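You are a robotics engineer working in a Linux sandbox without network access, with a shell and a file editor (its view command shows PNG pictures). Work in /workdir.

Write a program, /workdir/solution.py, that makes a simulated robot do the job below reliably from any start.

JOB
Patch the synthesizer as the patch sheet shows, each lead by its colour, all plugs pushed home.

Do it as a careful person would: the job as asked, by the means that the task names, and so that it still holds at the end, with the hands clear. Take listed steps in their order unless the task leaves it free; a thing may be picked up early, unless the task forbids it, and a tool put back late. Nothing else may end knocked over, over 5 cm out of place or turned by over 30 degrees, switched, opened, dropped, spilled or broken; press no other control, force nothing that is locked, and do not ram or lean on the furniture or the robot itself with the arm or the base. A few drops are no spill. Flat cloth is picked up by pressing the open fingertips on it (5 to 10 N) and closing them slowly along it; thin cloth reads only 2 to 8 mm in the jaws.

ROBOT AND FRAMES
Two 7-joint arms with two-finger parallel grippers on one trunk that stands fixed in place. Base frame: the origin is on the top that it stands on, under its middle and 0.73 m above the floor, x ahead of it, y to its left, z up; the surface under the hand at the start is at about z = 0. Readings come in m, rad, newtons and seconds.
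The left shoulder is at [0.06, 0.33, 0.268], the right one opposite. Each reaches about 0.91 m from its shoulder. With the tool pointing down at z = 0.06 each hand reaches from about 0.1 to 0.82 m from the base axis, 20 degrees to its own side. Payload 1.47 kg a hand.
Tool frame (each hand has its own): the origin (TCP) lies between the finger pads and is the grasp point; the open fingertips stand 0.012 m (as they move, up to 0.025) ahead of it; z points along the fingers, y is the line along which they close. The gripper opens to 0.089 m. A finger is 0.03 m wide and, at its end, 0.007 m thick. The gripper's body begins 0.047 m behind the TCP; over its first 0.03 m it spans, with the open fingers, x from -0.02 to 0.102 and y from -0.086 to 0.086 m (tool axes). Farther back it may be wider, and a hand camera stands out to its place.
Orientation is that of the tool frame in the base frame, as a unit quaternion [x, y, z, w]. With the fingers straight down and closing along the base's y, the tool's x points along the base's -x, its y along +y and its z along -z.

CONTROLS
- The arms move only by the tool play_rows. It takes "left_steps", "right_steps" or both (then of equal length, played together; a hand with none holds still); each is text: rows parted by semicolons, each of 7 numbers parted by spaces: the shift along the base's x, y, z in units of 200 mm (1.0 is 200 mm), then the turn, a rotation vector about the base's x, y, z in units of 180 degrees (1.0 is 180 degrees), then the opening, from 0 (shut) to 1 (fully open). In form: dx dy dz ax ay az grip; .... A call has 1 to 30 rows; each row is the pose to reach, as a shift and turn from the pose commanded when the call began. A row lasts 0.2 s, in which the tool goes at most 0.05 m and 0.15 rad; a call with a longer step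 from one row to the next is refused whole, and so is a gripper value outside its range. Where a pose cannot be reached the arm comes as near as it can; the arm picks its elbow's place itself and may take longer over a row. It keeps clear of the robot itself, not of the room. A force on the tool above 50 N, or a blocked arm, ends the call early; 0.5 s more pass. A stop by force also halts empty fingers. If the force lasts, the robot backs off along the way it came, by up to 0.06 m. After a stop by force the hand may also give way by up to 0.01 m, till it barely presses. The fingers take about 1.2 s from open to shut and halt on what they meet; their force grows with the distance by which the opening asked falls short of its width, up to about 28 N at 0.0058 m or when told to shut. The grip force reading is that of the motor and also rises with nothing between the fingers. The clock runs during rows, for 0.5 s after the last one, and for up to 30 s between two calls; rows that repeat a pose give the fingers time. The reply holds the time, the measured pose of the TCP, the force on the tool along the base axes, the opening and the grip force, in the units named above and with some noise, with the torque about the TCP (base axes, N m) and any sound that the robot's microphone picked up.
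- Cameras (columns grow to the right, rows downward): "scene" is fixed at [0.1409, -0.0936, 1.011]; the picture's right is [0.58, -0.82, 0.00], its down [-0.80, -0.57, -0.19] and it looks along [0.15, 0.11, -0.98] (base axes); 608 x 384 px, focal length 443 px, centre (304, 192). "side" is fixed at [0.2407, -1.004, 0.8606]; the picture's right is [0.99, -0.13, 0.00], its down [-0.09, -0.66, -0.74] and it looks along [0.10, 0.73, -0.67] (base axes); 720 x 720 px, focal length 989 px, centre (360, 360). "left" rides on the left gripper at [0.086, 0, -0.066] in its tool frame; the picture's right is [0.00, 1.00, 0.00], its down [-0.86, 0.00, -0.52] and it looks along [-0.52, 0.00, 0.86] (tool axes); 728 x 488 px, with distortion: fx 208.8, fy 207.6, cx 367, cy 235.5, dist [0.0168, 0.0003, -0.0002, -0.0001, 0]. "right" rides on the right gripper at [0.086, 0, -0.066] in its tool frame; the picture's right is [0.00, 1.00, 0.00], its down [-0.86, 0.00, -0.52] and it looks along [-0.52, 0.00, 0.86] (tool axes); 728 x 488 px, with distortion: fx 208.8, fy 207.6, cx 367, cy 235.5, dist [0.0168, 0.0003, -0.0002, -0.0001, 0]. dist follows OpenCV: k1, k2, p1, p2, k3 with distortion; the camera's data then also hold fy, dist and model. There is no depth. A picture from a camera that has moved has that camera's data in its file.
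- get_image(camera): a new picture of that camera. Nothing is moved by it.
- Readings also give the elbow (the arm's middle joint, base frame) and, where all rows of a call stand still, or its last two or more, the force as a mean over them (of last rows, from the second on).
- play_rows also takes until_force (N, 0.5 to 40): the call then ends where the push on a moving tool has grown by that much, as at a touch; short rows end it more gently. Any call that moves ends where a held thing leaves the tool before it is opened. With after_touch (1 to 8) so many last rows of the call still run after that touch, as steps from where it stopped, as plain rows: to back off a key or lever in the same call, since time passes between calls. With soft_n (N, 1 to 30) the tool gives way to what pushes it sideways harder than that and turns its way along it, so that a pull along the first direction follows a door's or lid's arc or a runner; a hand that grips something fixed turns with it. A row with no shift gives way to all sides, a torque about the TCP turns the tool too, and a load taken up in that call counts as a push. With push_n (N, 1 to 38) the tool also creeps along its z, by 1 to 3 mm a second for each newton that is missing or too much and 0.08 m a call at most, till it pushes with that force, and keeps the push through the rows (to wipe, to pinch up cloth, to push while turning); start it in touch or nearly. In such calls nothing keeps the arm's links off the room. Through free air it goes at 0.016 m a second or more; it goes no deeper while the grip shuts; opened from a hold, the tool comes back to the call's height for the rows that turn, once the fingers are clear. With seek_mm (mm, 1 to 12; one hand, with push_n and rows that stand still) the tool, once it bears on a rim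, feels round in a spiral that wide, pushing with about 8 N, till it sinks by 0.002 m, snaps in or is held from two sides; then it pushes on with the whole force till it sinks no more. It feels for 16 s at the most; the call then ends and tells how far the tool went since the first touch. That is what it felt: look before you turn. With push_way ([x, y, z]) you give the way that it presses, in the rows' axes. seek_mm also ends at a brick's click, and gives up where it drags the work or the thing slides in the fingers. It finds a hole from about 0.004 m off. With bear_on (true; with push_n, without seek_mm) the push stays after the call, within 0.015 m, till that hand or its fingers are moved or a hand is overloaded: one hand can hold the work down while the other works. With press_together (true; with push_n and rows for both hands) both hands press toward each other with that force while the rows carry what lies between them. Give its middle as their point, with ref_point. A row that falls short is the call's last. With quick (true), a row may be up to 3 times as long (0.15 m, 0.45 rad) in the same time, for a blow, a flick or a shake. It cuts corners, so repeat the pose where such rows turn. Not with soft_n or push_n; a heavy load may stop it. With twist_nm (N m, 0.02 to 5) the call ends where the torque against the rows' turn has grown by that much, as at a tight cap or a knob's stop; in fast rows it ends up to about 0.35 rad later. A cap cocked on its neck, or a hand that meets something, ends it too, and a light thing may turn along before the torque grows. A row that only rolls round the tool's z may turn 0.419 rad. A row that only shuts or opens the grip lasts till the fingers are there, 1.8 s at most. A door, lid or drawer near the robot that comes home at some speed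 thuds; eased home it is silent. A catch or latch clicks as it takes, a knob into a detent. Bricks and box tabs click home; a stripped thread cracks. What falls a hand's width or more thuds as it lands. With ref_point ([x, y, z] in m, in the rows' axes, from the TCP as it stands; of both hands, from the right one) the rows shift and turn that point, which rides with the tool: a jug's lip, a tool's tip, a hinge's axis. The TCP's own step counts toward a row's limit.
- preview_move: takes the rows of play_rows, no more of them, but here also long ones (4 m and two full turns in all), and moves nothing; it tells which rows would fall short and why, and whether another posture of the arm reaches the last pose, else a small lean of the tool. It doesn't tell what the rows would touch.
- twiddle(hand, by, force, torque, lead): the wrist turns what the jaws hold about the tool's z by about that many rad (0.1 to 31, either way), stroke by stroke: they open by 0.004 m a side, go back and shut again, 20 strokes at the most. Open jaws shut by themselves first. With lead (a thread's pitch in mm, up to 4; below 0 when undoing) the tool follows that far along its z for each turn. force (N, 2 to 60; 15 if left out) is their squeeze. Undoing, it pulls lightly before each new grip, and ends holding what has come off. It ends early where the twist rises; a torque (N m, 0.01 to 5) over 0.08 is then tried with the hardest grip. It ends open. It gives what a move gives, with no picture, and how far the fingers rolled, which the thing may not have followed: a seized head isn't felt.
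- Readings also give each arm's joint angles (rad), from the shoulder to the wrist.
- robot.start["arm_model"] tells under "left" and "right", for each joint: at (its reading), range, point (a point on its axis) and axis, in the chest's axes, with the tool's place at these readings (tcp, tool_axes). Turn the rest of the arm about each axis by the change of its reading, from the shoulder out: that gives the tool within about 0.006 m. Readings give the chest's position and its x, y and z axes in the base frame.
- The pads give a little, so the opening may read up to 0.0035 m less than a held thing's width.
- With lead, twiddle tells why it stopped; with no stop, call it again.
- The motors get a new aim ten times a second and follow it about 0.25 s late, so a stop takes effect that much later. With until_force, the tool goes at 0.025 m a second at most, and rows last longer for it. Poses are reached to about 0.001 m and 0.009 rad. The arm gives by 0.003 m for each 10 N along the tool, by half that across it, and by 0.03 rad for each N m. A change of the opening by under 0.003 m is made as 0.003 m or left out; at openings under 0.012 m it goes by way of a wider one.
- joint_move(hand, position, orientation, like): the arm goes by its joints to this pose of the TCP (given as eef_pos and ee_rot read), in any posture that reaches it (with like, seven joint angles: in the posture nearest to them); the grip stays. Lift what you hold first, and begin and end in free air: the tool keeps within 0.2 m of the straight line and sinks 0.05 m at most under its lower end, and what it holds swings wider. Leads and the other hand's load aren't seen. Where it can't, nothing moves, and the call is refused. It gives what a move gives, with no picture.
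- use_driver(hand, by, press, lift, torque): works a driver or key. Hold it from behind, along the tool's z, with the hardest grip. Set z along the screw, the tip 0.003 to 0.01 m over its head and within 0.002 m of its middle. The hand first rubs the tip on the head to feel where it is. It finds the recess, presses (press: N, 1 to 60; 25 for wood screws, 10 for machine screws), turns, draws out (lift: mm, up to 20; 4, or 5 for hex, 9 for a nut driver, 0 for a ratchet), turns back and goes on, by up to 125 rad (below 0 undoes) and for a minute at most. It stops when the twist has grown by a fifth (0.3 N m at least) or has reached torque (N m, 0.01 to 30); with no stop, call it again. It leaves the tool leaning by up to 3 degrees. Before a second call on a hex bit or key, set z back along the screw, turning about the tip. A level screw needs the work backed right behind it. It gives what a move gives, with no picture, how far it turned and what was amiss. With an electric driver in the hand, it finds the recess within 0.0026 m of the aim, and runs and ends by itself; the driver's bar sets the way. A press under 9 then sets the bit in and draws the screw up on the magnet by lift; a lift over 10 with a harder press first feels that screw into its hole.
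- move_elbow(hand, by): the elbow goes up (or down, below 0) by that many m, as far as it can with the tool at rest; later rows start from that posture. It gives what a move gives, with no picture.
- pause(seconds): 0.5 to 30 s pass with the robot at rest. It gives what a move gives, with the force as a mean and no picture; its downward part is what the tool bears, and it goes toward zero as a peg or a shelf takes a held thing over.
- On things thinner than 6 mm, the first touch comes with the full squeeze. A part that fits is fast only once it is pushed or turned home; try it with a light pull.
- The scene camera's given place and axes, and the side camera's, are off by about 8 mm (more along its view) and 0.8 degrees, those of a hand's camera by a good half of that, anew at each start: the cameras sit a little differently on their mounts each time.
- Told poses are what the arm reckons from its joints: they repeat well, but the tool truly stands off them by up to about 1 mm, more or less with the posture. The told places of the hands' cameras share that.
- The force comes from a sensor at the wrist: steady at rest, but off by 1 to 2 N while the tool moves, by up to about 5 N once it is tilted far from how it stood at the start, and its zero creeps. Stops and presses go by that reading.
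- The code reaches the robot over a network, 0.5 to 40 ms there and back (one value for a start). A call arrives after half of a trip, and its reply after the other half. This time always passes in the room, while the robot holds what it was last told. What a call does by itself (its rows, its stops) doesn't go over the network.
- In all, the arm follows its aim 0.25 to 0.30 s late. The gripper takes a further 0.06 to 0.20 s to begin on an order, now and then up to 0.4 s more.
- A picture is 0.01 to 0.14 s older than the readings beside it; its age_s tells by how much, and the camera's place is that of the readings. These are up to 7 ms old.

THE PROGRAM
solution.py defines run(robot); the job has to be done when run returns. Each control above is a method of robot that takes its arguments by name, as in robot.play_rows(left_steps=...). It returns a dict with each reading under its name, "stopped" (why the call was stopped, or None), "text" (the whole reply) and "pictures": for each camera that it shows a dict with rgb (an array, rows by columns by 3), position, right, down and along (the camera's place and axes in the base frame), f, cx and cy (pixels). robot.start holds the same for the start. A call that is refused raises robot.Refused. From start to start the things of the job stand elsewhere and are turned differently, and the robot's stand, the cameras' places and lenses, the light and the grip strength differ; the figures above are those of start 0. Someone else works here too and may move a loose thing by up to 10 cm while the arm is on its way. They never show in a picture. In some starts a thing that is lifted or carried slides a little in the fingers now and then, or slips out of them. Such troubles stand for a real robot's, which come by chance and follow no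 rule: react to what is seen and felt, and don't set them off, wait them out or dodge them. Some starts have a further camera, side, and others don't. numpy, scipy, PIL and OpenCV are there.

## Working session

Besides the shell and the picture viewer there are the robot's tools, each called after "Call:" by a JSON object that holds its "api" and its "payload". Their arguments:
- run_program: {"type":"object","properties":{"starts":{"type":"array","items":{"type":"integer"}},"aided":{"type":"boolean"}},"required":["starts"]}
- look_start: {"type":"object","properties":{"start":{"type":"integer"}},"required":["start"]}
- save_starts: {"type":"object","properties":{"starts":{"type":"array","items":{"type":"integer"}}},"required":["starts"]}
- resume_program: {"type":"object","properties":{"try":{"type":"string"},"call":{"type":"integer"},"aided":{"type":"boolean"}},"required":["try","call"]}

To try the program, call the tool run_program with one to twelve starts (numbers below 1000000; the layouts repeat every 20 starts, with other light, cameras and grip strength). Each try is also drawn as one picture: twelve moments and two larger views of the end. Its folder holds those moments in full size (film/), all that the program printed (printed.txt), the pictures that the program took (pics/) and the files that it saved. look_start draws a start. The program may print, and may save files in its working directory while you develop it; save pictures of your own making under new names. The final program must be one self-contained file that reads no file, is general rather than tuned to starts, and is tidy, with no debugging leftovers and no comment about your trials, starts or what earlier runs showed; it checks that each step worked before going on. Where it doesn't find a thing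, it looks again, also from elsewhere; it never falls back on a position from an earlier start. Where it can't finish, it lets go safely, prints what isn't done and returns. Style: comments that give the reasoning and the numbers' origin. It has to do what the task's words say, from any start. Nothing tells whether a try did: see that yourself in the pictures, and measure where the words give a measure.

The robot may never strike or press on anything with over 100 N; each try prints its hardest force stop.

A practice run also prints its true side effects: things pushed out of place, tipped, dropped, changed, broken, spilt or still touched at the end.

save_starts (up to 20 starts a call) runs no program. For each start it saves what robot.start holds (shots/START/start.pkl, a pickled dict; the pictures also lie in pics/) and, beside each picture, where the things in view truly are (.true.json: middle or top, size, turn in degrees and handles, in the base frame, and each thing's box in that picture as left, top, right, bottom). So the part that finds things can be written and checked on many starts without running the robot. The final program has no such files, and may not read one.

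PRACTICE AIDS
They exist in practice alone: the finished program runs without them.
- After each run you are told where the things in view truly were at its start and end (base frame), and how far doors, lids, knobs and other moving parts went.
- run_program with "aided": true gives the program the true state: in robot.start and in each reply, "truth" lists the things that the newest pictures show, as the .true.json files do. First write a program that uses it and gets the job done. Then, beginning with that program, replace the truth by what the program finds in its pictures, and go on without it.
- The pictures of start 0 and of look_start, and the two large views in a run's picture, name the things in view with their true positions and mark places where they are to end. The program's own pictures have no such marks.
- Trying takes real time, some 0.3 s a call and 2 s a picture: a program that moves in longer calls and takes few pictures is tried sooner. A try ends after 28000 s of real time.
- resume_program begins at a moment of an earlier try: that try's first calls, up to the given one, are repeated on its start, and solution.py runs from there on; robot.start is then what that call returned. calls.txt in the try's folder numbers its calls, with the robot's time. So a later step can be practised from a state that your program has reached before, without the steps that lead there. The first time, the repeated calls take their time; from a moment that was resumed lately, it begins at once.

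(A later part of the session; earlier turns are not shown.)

View /workdir/mine/scene_0.png

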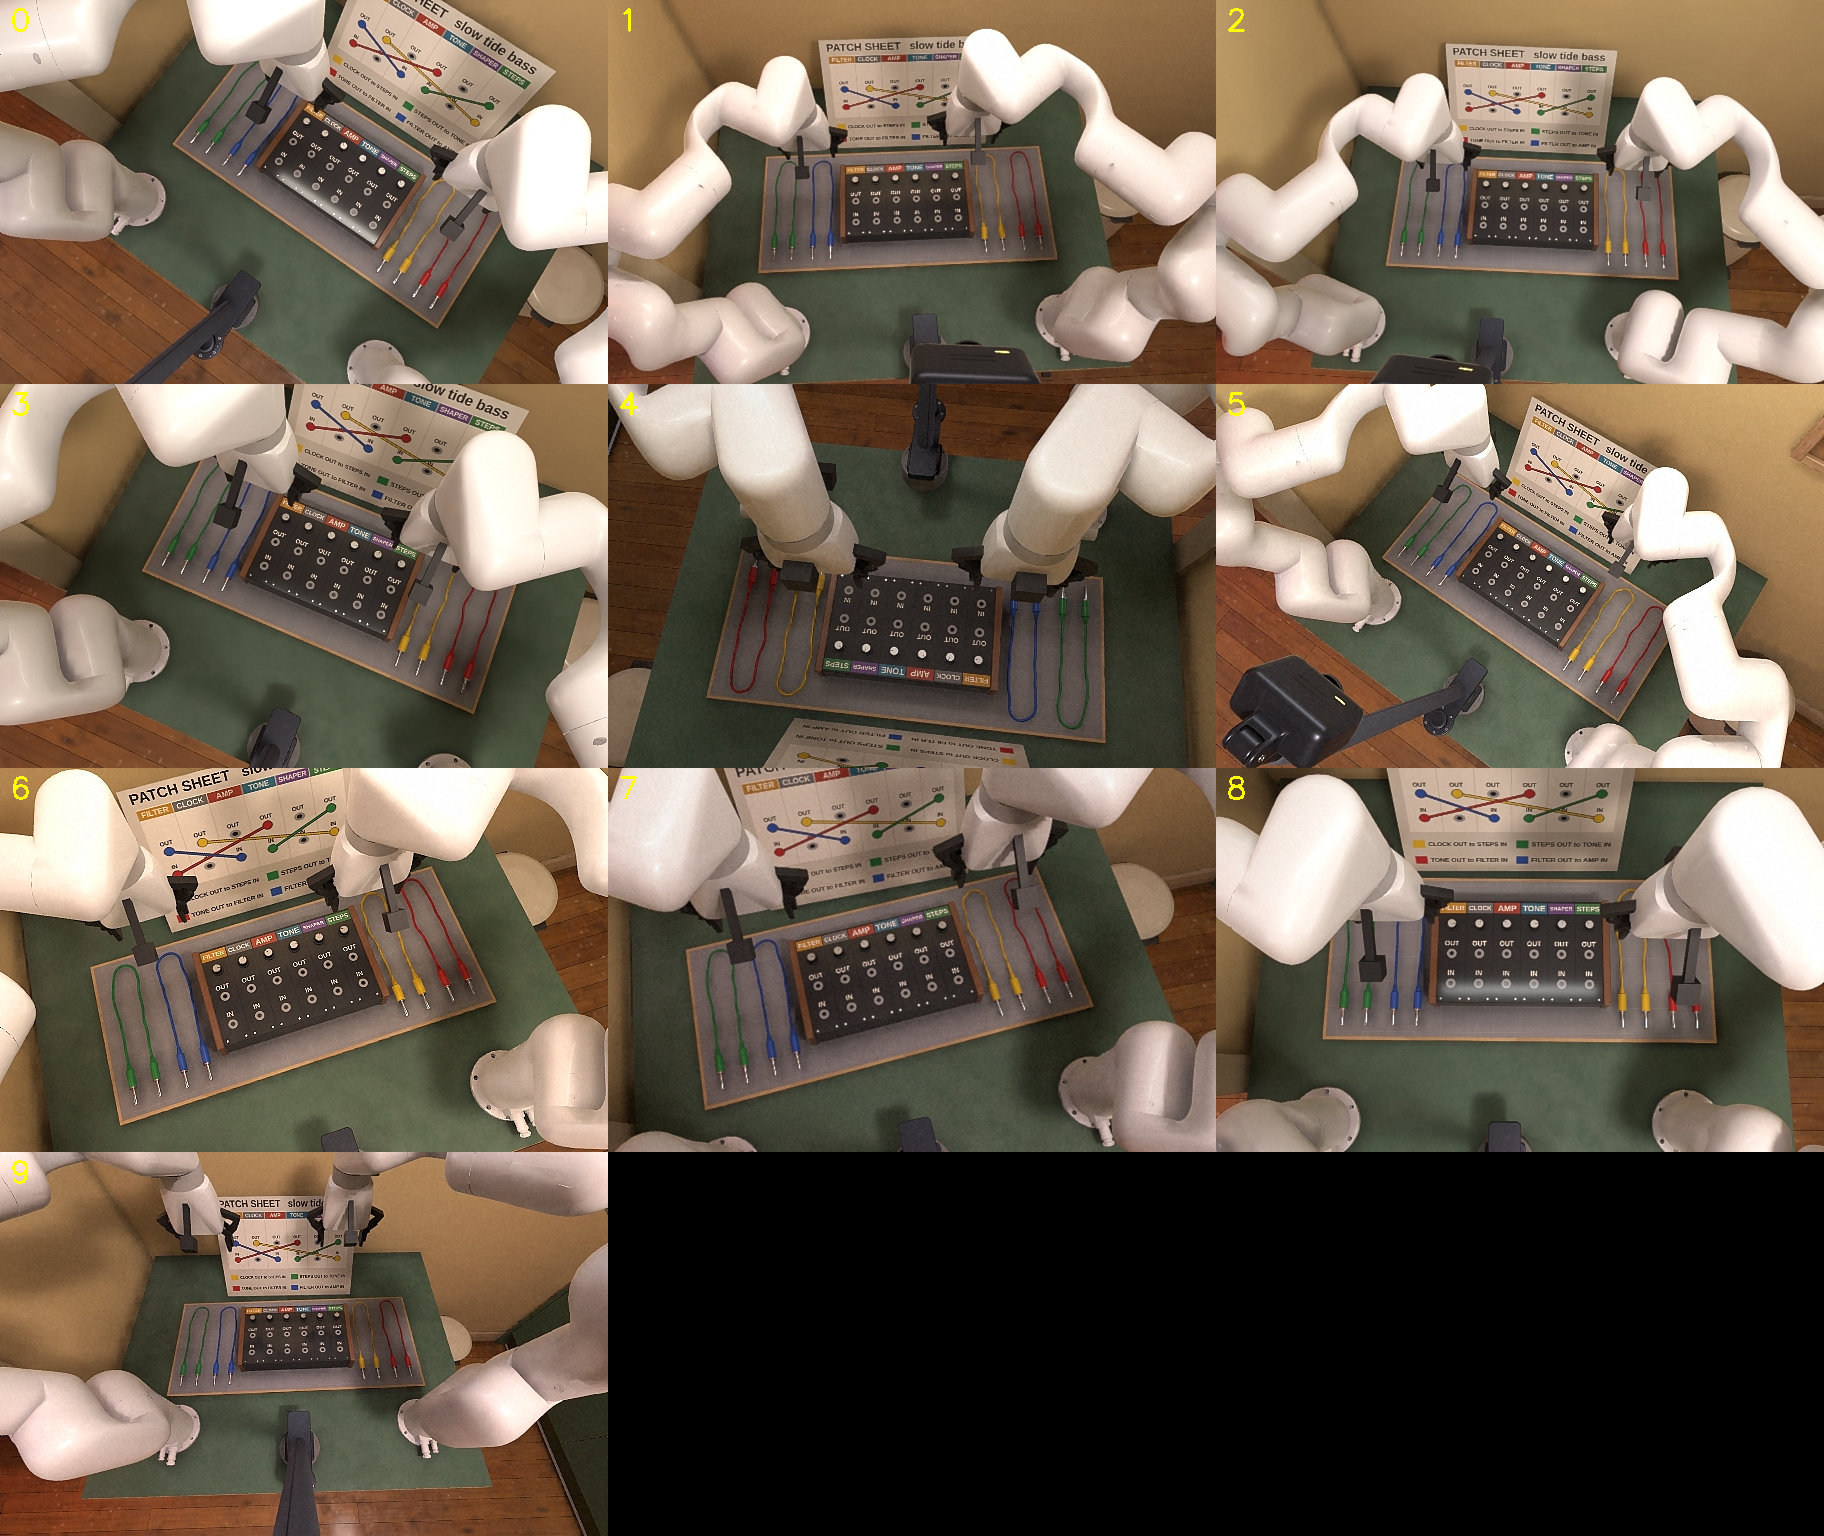

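View /workdir/mine/scene_10.png

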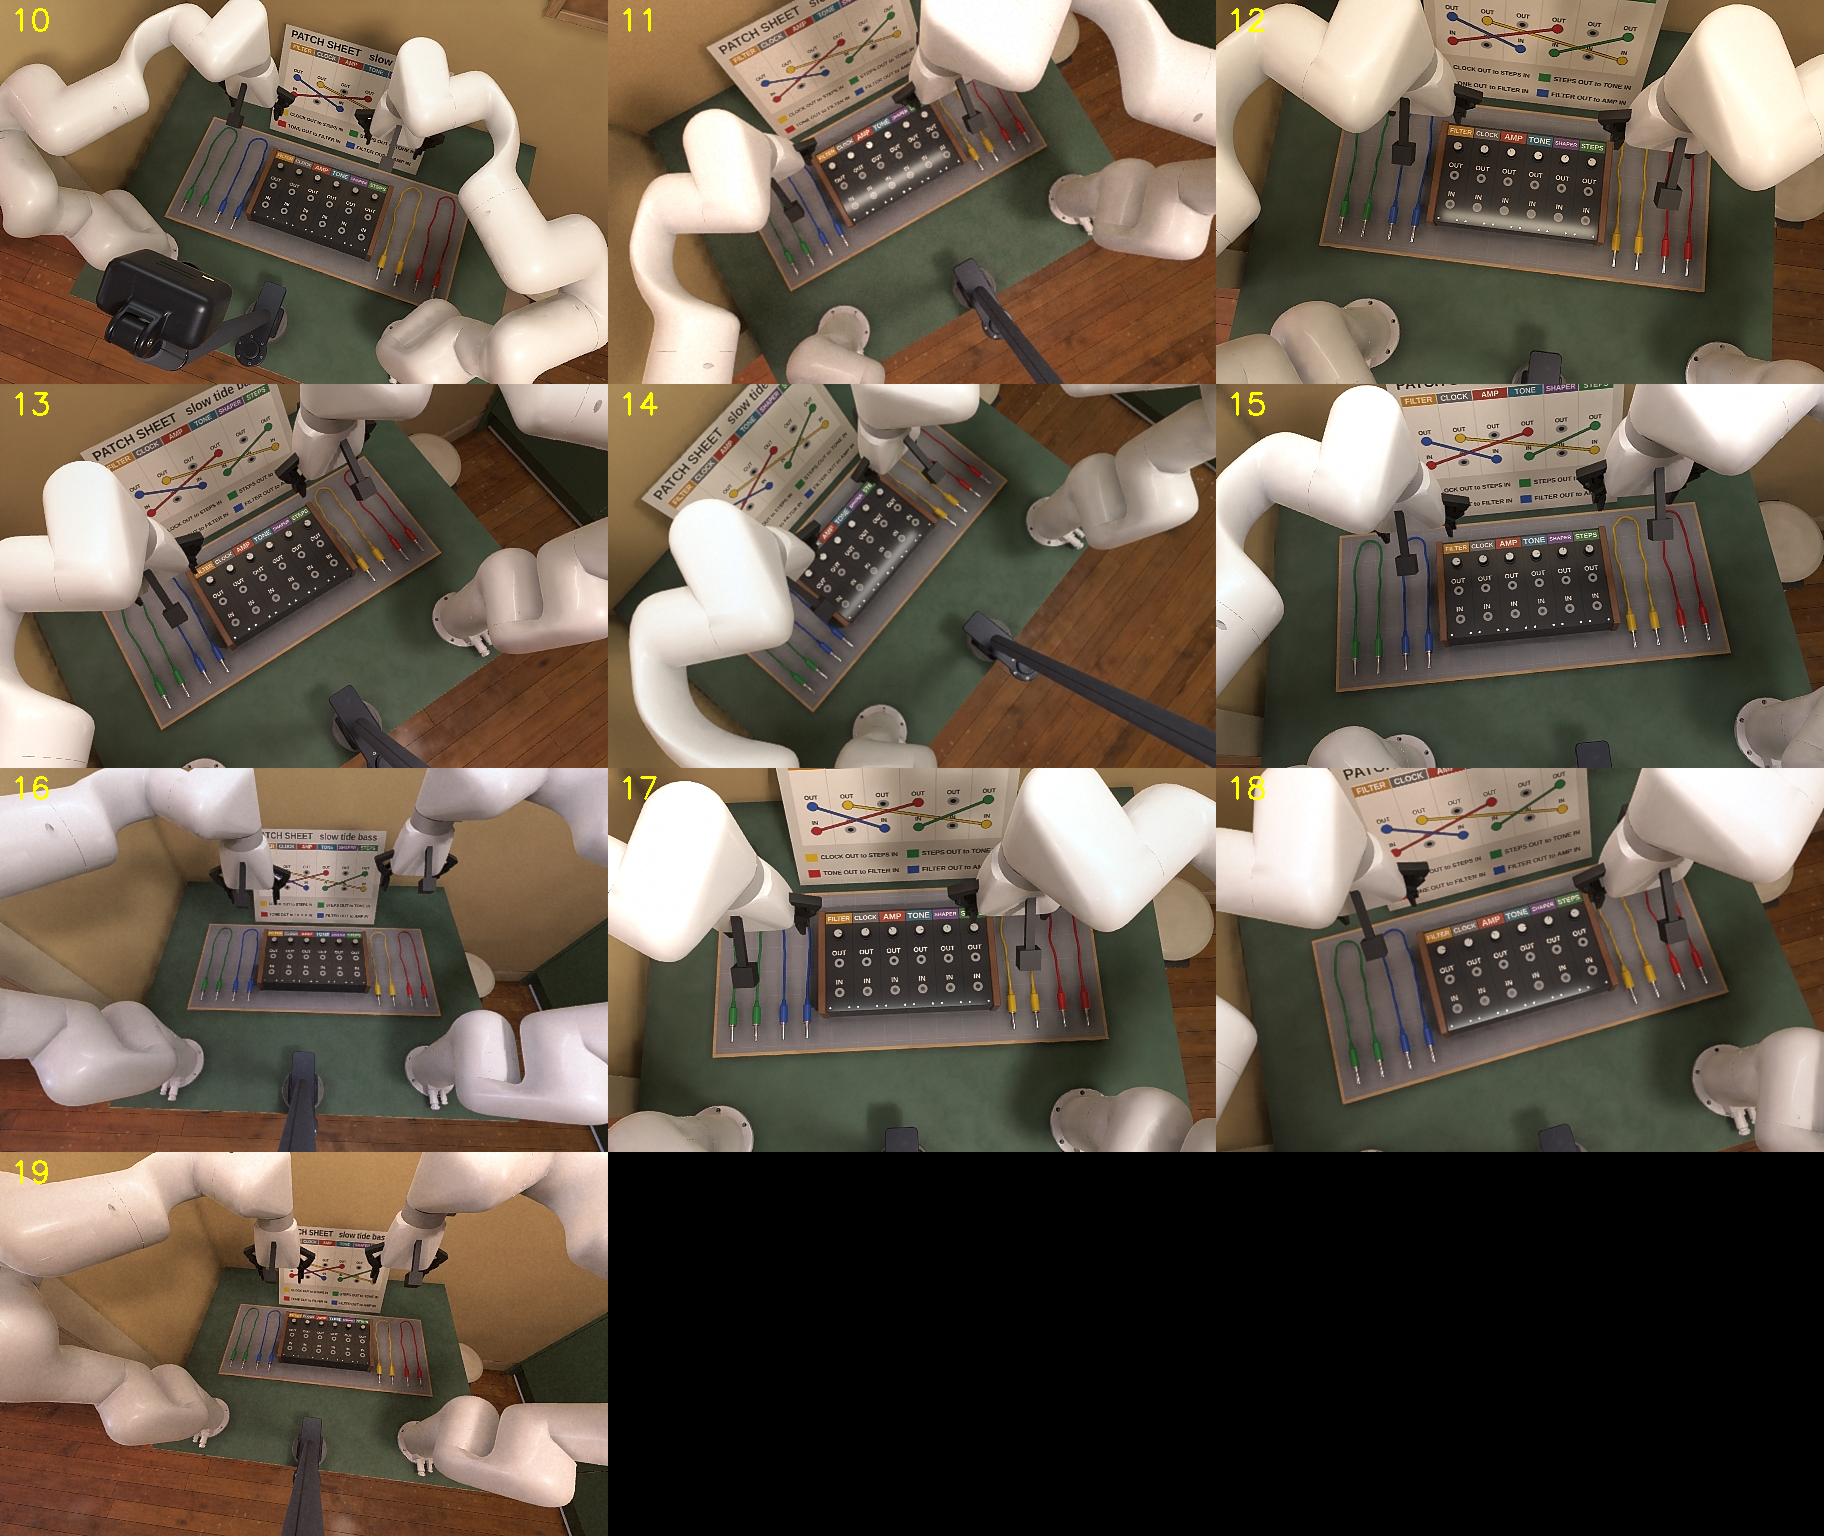

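```bash
cd /workdir; python3 -c "
import cv2
im=cv2.imread('shots/0/pics/000_side.png')
a=cv2.resize(im[410:560,240:550],None,fx=4,fy=4,interpolation=cv2.INTER_CUBIC)
b=cv2.resize(im[215:430,240:550],None,fx=4,fy=4,interpolation=cv2.INTER_CUBIC)
import numpy as np
cv2.imwrite('mine/z.png',np.vstack([b,a]))
"
```

```text
(no output)
```

View /workdir/mine/z.png

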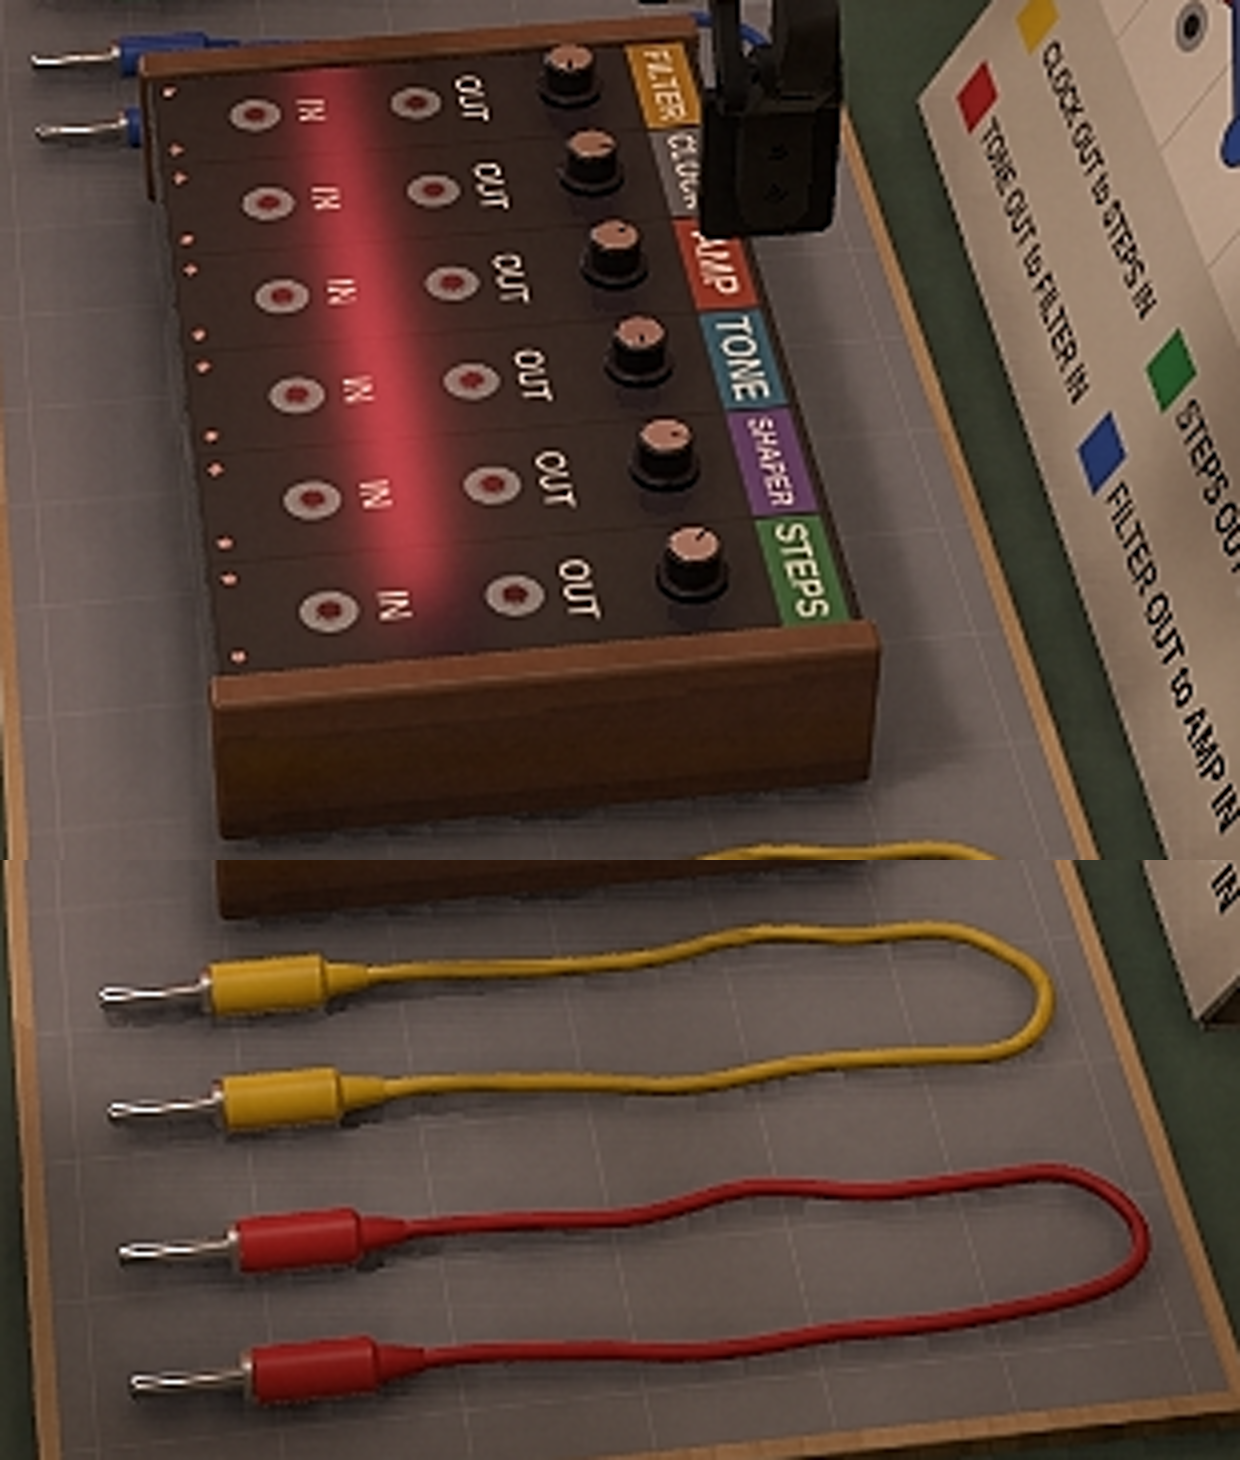

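```bash
cd /workdir; mkdir -p dev; cat > dev/base0.py <<'E'
import time, pickle
import numpy as np, cv2
from scipy.spatial.transform import Rotation as Rot

DOWN = np.diag([-1.0, 1.0, -1.0])
def rz(a): return Rot.from_euler('z', a, degrees=True).as_matrix()
def ry(a): return Rot.from_euler('y', a, degrees=True).as_matrix()
def rx(a): return Rot.from_euler('x', a, degrees=True).as_matrix()

class Rig:
    def __init__(s, robot):
        s.robot = robot; s.last = robot.start
        s.grip = {h: min(1.0, robot.start[h+'_gripper_width']/0.089) for h in ('left','right')}
        s.shots = []
    def pose(s, h):
        return np.array(s.last[h+'_eef_pos']), Rot.from_quat(s.last[h+'_ee_rot']).as_matrix()
    def rows(s, h, p, R, grip, step=0.035, turn=0.12, hold=0):
        p0, R0 = s.pose(h)
        d = np.asarray(p)-p0; w = Rot.from_matrix(R@R0.T).as_rotvec()
        n = max(1, int(np.ceil(max(np.linalg.norm(d)/step, np.linalg.norm(w)/turn))))
        n = min(n, 30-hold)
        fr = [(i+1)/n for i in range(n)] + [1.0]*hold
        return '; '.join(' '.join('%.5f' % v for v in [*(d*f/0.2), *(w*f/np.pi), grip]) for f in fr)
    def move(s, h, p=None, R=None, grip=None, step=0.035, turn=0.12, hold=0, **kw):
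        p0, R0 = s.pose(h)
        p = p0 if p is None else np.asarray(p, float); R = R0 if R is None else R
        if grip is not None: s.grip[h] = grip
        t = time.time()
        s.last = s.robot.play_rows(**{h+'_steps': s.rows(h, p, R, s.grip[h], step, turn, hold)}, **kw)
        p1, R1 = s.pose(h)
        print('move %s t=%.1f (%.1fs) at %s err %s rot %.3f F %s w %.4f stop %s' % (h, s.last['clock'], time.time()-t, p1.round(4), ((p1-p)*1000).round(1), Rot.from_matrix(R1@R.T).magnitude(), s.last[h+'_wrist_force'], s.last[h+'_gripper_width'], s.last['stopped']))
        return s.last
    def look(s, cam, tag=''):
        t = time.time()
        r = s.robot.get_image(camera=cam)
        pic = r['pictures'][cam]
        s.shots.append(dict(tag=tag, cam=cam, pic=pic, poses={h: s.pose(h) for h in ('left','right')}, truth=r.get('truth'), widths={h: s.last[h+'_gripper_width'] for h in ('left','right')}))
        print('look', len(s.shots)-1, cam, tag, '%.1fs' % (time.time()-t))
        return r
    def save(s):
        pickle.dump(s.shots, open('shots.pkl','wb'))
E
cat > dev/e1.py <<'E'
def run(robot):
    g = Rig(robot)
    print(robot.start.keys())
    r = g.move('right', [0.33,-0.36,0.30])
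    print(r.keys(), list(r['pictures'])); print(r['text'])
    g.move('left', [0.38,-0.023,0.16], ry(15)@DOWN, hold=1)
    r = g.look('left','top'); print(r.keys()); print(r['text'][:1500])
    g.move('left', [0.42,-0.023,0.16], ry(30)@DOWN, hold=1); g.look('left','top')
    g.move('left', [0.40,0.05,0.14], rz(-40)@ry(10)@DOWN, hold=1); g.look('left','top')
    g.move('left', [0.40,-0.06,0.14], rz(30)@ry(10)@DOWN, hold=1); g.look('left','top')
    g.move('left', [0.32,-0.023,0.14], ry(-30)@DOWN, hold=1); g.look('left','front')
    g.move('left', [0.52,-0.04,0.30], ry(-10)@DOWN, hold=1); g.look('left','sheet')
    g.move('left', [0.33,0.24,0.2], ry(30)@DOWN, hold=1)
    g.move('left', [0.33,0.24,0.10], ry(30)@DOWN, hold=1); g.look('left','plugs')
    g.move('left', [0.33,0.1,0.22], DOWN, grip=0.25, hold=4)
    # the other hand looks at this one from the side and from the front
    g.move('right', [0.33,-0.13,0.27], rx(70)@rz(90)@DOWN@np.eye(3), hold=1); g.look('right','gripper side')
    g.look('side')
    g.move('left', [0.33,0.1,0.22], rz(-90)@DOWN, hold=1); g.look('right','gripper front')
    g.look('side')
    print(robot.preview_move(left_steps='0 -3 0 0 0 0 1')['text'])
    print(robot.preview_move(left_steps='0 0.1 0 0 0 0 1'))
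    g.save()
E
cat dev/base0.py dev/e1.py > solution.py
```

```text
(no output)
```

Call:
{"api": "run_program", "payload": {"starts": [0], "aided": true}}

```text
start 0: the program ran to its end; ended at 31 s after 25 calls; force stops 0; side effects: pressed on casing1 with the arm or base; picture: runs/002_start0/film.png
truly, at the start (base frame, m): yellow synthesizer lead middle [0.414, -0.238, 0.013]; yellow synthesizer plug middle [0.274, -0.216, 0.017], turned -90.0 degrees; yellow synthesizer plug middle [0.274, -0.26, 0.017], turned -90.0 degrees; green synthesizer lead middle [0.414, 0.287, 0.013]; green synthesizer plug middle [0.273, 0.309, 0.017], turned -90.0 degrees; green synthesizer plug middle [0.273, 0.265, 0.017], turned -90.0 degrees; red synthesizer lead middle [0.414, -0.333, 0.013]; red synthesizer plug middle [0.274, -0.311, 0.017], turned -90.0 degrees; red synthesizer plug middle [0.274, -0.355, 0.017], turned -90.0 degrees; blue synthesizer lead middle [0.414, 0.192, 0.013]; blue synthesizer plug middle [0.273, 0.214, 0.017], turned -90.0 degrees; blue synthesizer plug middle [0.273, 0.17, 0.017], turned -90.0 degrees; desktop synthesizer middle [0.37, -0.023, 0.045], turned -90.0 degrees; synthesizer kit board middle [0.37, -0.023, 0.005], turned -90.0 degrees; patch sheet middle [0.65, -0.045, 0.133], turned -91.0 degrees
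truly, at the end (base frame, m): yellow synthesizer lead middle [0.414, -0.238, 0.013]; yellow synthesizer plug middle [0.274, -0.216, 0.017], turned -90.0 degrees; yellow synthesizer plug middle [0.274, -0.26, 0.017], turned -90.0 degrees; green synthesizer lead middle [0.414, 0.287, 0.013]; green synthesizer plug middle [0.273, 0.309, 0.017], turned -90.0 degrees; green synthesizer plug middle [0.273, 0.265, 0.017], turned -90.0 degrees; red synthesizer lead middle [0.414, -0.333, 0.013]; red synthesizer plug middle [0.274, -0.311, 0.017], turned -90.0 degrees; red synthesizer plug middle [0.274, -0.355, 0.017], turned -90.0 degrees; blue synthesizer lead middle [0.414, 0.192, 0.013]; blue synthesizer plug middle [0.273, 0.214, 0.017], turned -90.0 degrees; blue synthesizer plug middle [0.273, 0.17, 0.017], turned -90.0 degrees; desktop synthesizer middle [0.37, -0.023, 0.045], turned -90.0 degrees; synthesizer kit board middle [0.37, -0.023, 0.005], turned -90.0 degrees; patch sheet middle [0.65, -0.045, 0.133], turned -91.0 degrees
 is in reach': '', 'truth': [{'name': 'yellow synthesizer lead', 'centre': [0.414, -0.238, 0.013], 'corners': [[0.312, -0.216, 0.016], [0.312, -0.26, 0.016], [0.498, -0.26, 0.012], [0.495, -0.221, 0.012]], 'top_z': 0.017}, {'name': 'yellow synthesizer plug', 'centre': [0.274, -0.216, 0.017], 'size': [0.015, 0.015, 0.078], 'yaw': -90.0, 'tilt': 90, 'foot_top_z': [0.009, 0.024]}, {'name': 'yellow synthesizer plug', 'centre': [0.274, -0.26, 0.017], 'size': [0.015, 0.015, 0.078], 'yaw': -90.0, 'tilt': 90, 'foot_top_z': [0.009, 0.024]}, {'name': 'green synthesizer lead', 'centre': [0.414, 0.287, 0.013], 'corners': [[0.311, 0.309, 0.016], [0.311, 0.265, 0.016], [0.503, 0.269, 0.012], [0.504, 0.298, 0.012]], 'top_z': 0.017}, {'name': 'green synthesizer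 plug', 'centre': [0.273, 0.309, 0.017], 'size': [0.015, 0.015, 0.078], 'yaw': -90.0, 'tilt': 90, 'foot_top_z': [0.009, 0.024]}, {'name': 'green synthesizer plug', 'centre': [0.273, 0.265, 0.017], 'size': [0.015, 0.015, 0.078], 'yaw': -90.0, 'tilt': 90, 'foot_top_z': [0.009, 0.024]}, {'name': 'red synthesizer lead', 'centre': [0.414, -0.333, 0.013], 'corners': [[0.312, -0.311, 0.016], [0.312, -0.355, 0.016], [0.507, -0.346, 0.012], [0.504, -0.314, 0.012]], 'top_z': 0.017}, {'name': 'red synthesizer plug', 'centre': [0.274, -0.311, 0.017], 'size': [0.015, 0.015, 0.078], 'yaw': -90.0, 'tilt': 90, 'foot_top_z': [0.009, 0.024]}, {'name': 'red synthesizer plug', 'centre': [0.274, -0.355, 0.017], 'size': [0.015, 0.015, 0.078], 'yaw': -90.0, 'tilt': 90, 'foot_top_z': [0.009, 0.024]}, {'name': 'blue synthesizer lead', 'centre': [0.414, 0.192, 0.013], 'corners': [[0.311, 0.214, 0.016], [0.311, 0.17, 0.016], [0.501, 0.177, 0.012], [0.497, 0.213, 0.012]], 'top_z': 0.017}, {'name': 'blue synthesizer plug', 'centre': [0.273, 0.214, 0.017], 'size': [0.015, 0.015, 0.078], 'yaw': -90.0, 'tilt': 90, 'foot_top_z': [0.009, 0.024]}, {'name': 'blue synthesizer plug', 'centre': [0.273, 0.17, 0.017], 'size': [0.015, 0.015, 0.078], 'yaw': -90.0, 'tilt': 90, 'foot_top_z': [0.009, 0.024]}, {'name': 'desktop synthesizer', 'centre': [0.37, -0.023, 0.045], 'size': [0.328, 0.196, 0.072], 'yaw': -90.0, 'tilt': 0, 'foot_top_z': [0.009, 0.081]}, {'name': 'synthesizer kit board', 'centre': [0.37, -0.023, 0.005], 'size': [0.74, 0.32, 0.009], 'yaw': -90.0, 'tilt': 0, 'foot_top_z': [0.0, 0.009]}, {'name': 'patch sheet', 'centre': [0.65, -0.045, 0.133], 'size': [0.42, 0.193, 0.265], 'yaw': -91.0, 'tilt': 0, 'foot_top_z': [0.0, 0.265]}], 'pictures': {}}
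```

```bash
cd /workdir; ls runs/002_start0 runs/002_start0/pics; cut -c1-330 runs/002_start0/printed.txt; cat runs/002_start0/calls.txt | cut -c1-200 | head -8
```

```text
runs/002_start0:
calls.txt
film
film.png
pics
printed.txt
shots.pkl
solution.py

runs/002_start0/pics:
000_left.json
000_left.png
000_right.json
000_right.png
000_scene.json
000_scene.png
000_side.json
000_side.png
003_left.json
003_left.png
006_left.json
006_left.png
008_left.json
008_left.png
011_left.json
011_left.png
013_left.json
013_left.png
015_left.json
015_left.png
019_left.json
019_left.png
023_right.json
023_right.png
024_side.json
024_side.png
027_right.json
027_right.png
028_side.json
028_side.png
dict_keys(['stopped', 'text', 'clock', 'left_eef_pos', 'left_ee_rot', 'left_wrist_force', 'left_torque', 'left_gripper_width', 'left_gripper_force', 'left_joint angles', 'left_elbow', 'right_eef_pos', 'right_ee_rot', 'right_wrist_force', 'right_torque', 'right_gripper_width', 'right_gripper_force', 'right_joint angles', 'right_e
move right t=1.6 (0.4s) at [ 0.3298 -0.3606  0.3001] err [-0.2 -0.6  0.1] rot 0.006 F [0.2, -0.1, 0.3] w 0.0888 stop None
dict_keys(['stopped', 'text', 'clock', 'left_eef_pos', 'left_ee_rot', 'left_wrist_force', 'left_torque', 'left_gripper_width', 'left_gripper_force', 'left_joint angles', 'left_elbow', 'right_eef_pos', 'right_ee_rot', 'right_wrist_force', 'right_torque', 'right_gripper_width', 'right_gripper_force', 'right_joint angles', 'right_e
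clock: 1.6
left_eef_pos: [0.3796, 0.0962, 0.3389]
left_ee_rot: [0.0, 1.0, 0.0, 0.0]
left_wrist_force: [0.0, 0.1, -0.1]
left_torque: [-0.03, 0.0, 0.0]
left_gripper_width: 0.0888
left_gripper_force: 0.2
left_joint angles: [0.852, -0.286, -0.187, 2.012, -0.052, 1.41, -2.461]
left_elbow: [0.0461, 0.361, 0.5641]
right_eef_pos: [0.3298, -0.3606, 0.3001]
right_ee_rot: [0.001, 1.0, 0.002, 0.002]
right_wrist_force: [0.2, -0.1, 0.3]
right_torque: [-0.01, 0.01, 0.0]
right_gripper_width: 0.0888
right_gripper_force: 0.0
right_joint angles: [1.033, -1.082, -0.679, 2.396, -0.593, 1.686, -2.55]
right_elbow: [-0.0338, -0.5531, 0.442]
right joints allow a turn about the tool's z of: [6.283, -1.396]
chest position: [0.0001, -0.0001, 0.2681]
chest axes: [[1.0, -0.0001, 0.0], [0.0001, 1.0, 0.0], [0.0, 0.0, 1.0]]
move left t=3.8 (0.6s) at [ 0.3798 -0.0232  0.1601] err [-0.2 -0.2  0.1] rot 0.002 F [-0.5, 0.4, 0.3] w 0.0888 stop None
look 0 left top 0.6s
dict_keys(['stopped', 'text', 'taken', 'truth', 'pictures'])
taken
move left t=5.1 (0.3s) at [ 0.4205 -0.0222  0.1597] err [ 0.5  0.8 -0.3] rot 0.002 F [-0.5, 0.3, 0.4] w 0.0888 stop None
look 1 left top 0.7s
move left t=7.3 (0.6s) at [0.3998 0.0491 0.1402] err [-0.2 -0.9  0.2] rot 0.006 F [-0.4, 0.3, -0.3] w 0.0888 stop None
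look 2 left top 0.5s
move left t=10.2 (0.8s) at [ 0.4001 -0.0599  0.1399] err [ 0.1  0.1 -0.1] rot 0.003 F [-0.3, -0.1, 0.1] w 0.0888 stop None
look 3 left top 0.6s
move left t=12.6 (0.6s) at [ 0.3199 -0.0233  0.14  ] err [-0.1 -0.3  0. ] rot 0.006 F [0.6, -0.6, -0.7] w 0.0888 stop None
look 4 left front 0.7s
move left t=14.9 (0.6s) at [ 0.5199 -0.0399  0.2996] err [-0.1  0.1 -0.4] rot 0.005 F [-0.1, -0.1, -0.7] w 0.0888 stop None
look 5 left sheet 0.6s
move left t=17.9 (0.7s) at [0.3301 0.2401 0.2001] err [0.1 0.1 0.1] rot 0.003 F [-0.3, 0.1, 0.4] w 0.0888 stop None
move left t=19.2 (0.5s) at [0.3302 0.2401 0.1004] err [0.2 0.1 0.4] rot 0.002 F [-0.7, 0.2, 0.4] w 0.0888 stop None
look 6 left plugs 0.5s
move left t=21.8 (0.6s) at [0.3299 0.1    0.2199] err [-0.1  0.  -0.1] rot 0.006 F [-0.4, -0.1, -0.2] w 0.0224 stop None
move right t=24.5 (0.8s) at [ 0.3304 -0.2063  0.2807] err [  0.4 -76.3  10.7] rot 0.645 F [0.2, 0.5, 0.2] w 0.0888 stop None
look 7 right gripper side 0.8s
look 8 side  0.5s
move left t=30.7 (1.2s) at [0.333  0.103  0.2198] err [ 3.   3.  -0.2] rot 0.919 F [-0.6, -0.6, -0.4] w 0.0224 stop stopped in row 8 (left hand): the arm was blocked (forearm on something outside); the commanded pose is now the measured one
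look 9 right gripper front 0.8s
look 10 side  0.5s
left hand would fall short: row 1 (row 1: the arm would meet the other arm; short by 0.284 m and 0.0 rad; no clear posture reaches the last pose from here)
{'stopped': None, 'text': 'every row is in reach', 'every row is in reach': '', 'truth': [{'name': 'yellow synthesizer lead', 'centre': [0.414, -0.238, 0.013], 'corners': [[0.312, -0.216, 0.016], [0.312, -0.26, 0.016], [0.498, -0.26, 0.012], [0.495, -0.221, 0.012]], 'top_z': 0.017}, {'name': 'yellow synthesizer plug', 'centre': 
1 1.6 s play_rows
2 3.8 s play_rows
3 3.8 s get_image
4 5.1 s play_rows
5 5.1 s get_image
6 7.3 s play_rows
7 7.3 s get_image
8 10.2 s play_rows
```

View /workdir/runs/002_start0/film.png

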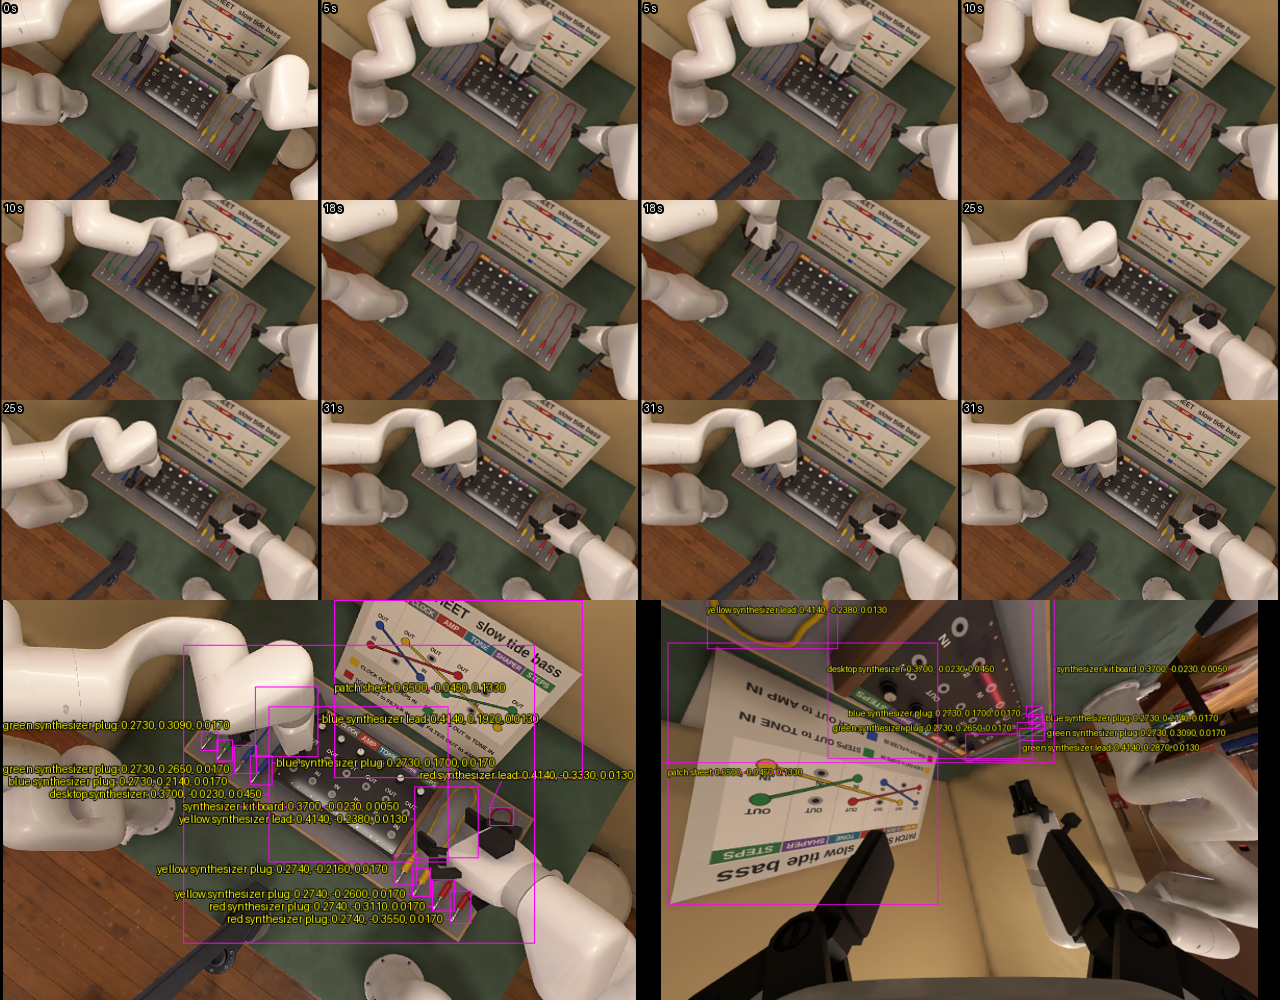

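```bash
cd /workdir; python3 -c "
import cv2, numpy as np
P='runs/002_start0/pics/'
L=[cv2.imread(P+n+'_left.png') for n in ['003','006','008','013','015','019']]
cv2.imwrite('mine/z.png',np.vstack([np.hstack(L[i:i+2]) for i in (0,2,4)]))
cv2.imwrite('mine/z2.png',np.hstack([cv2.imread(P+'024_side.png'),cv2.imread(P+'028_side.png')]))
"
```

```text
(no output)
```

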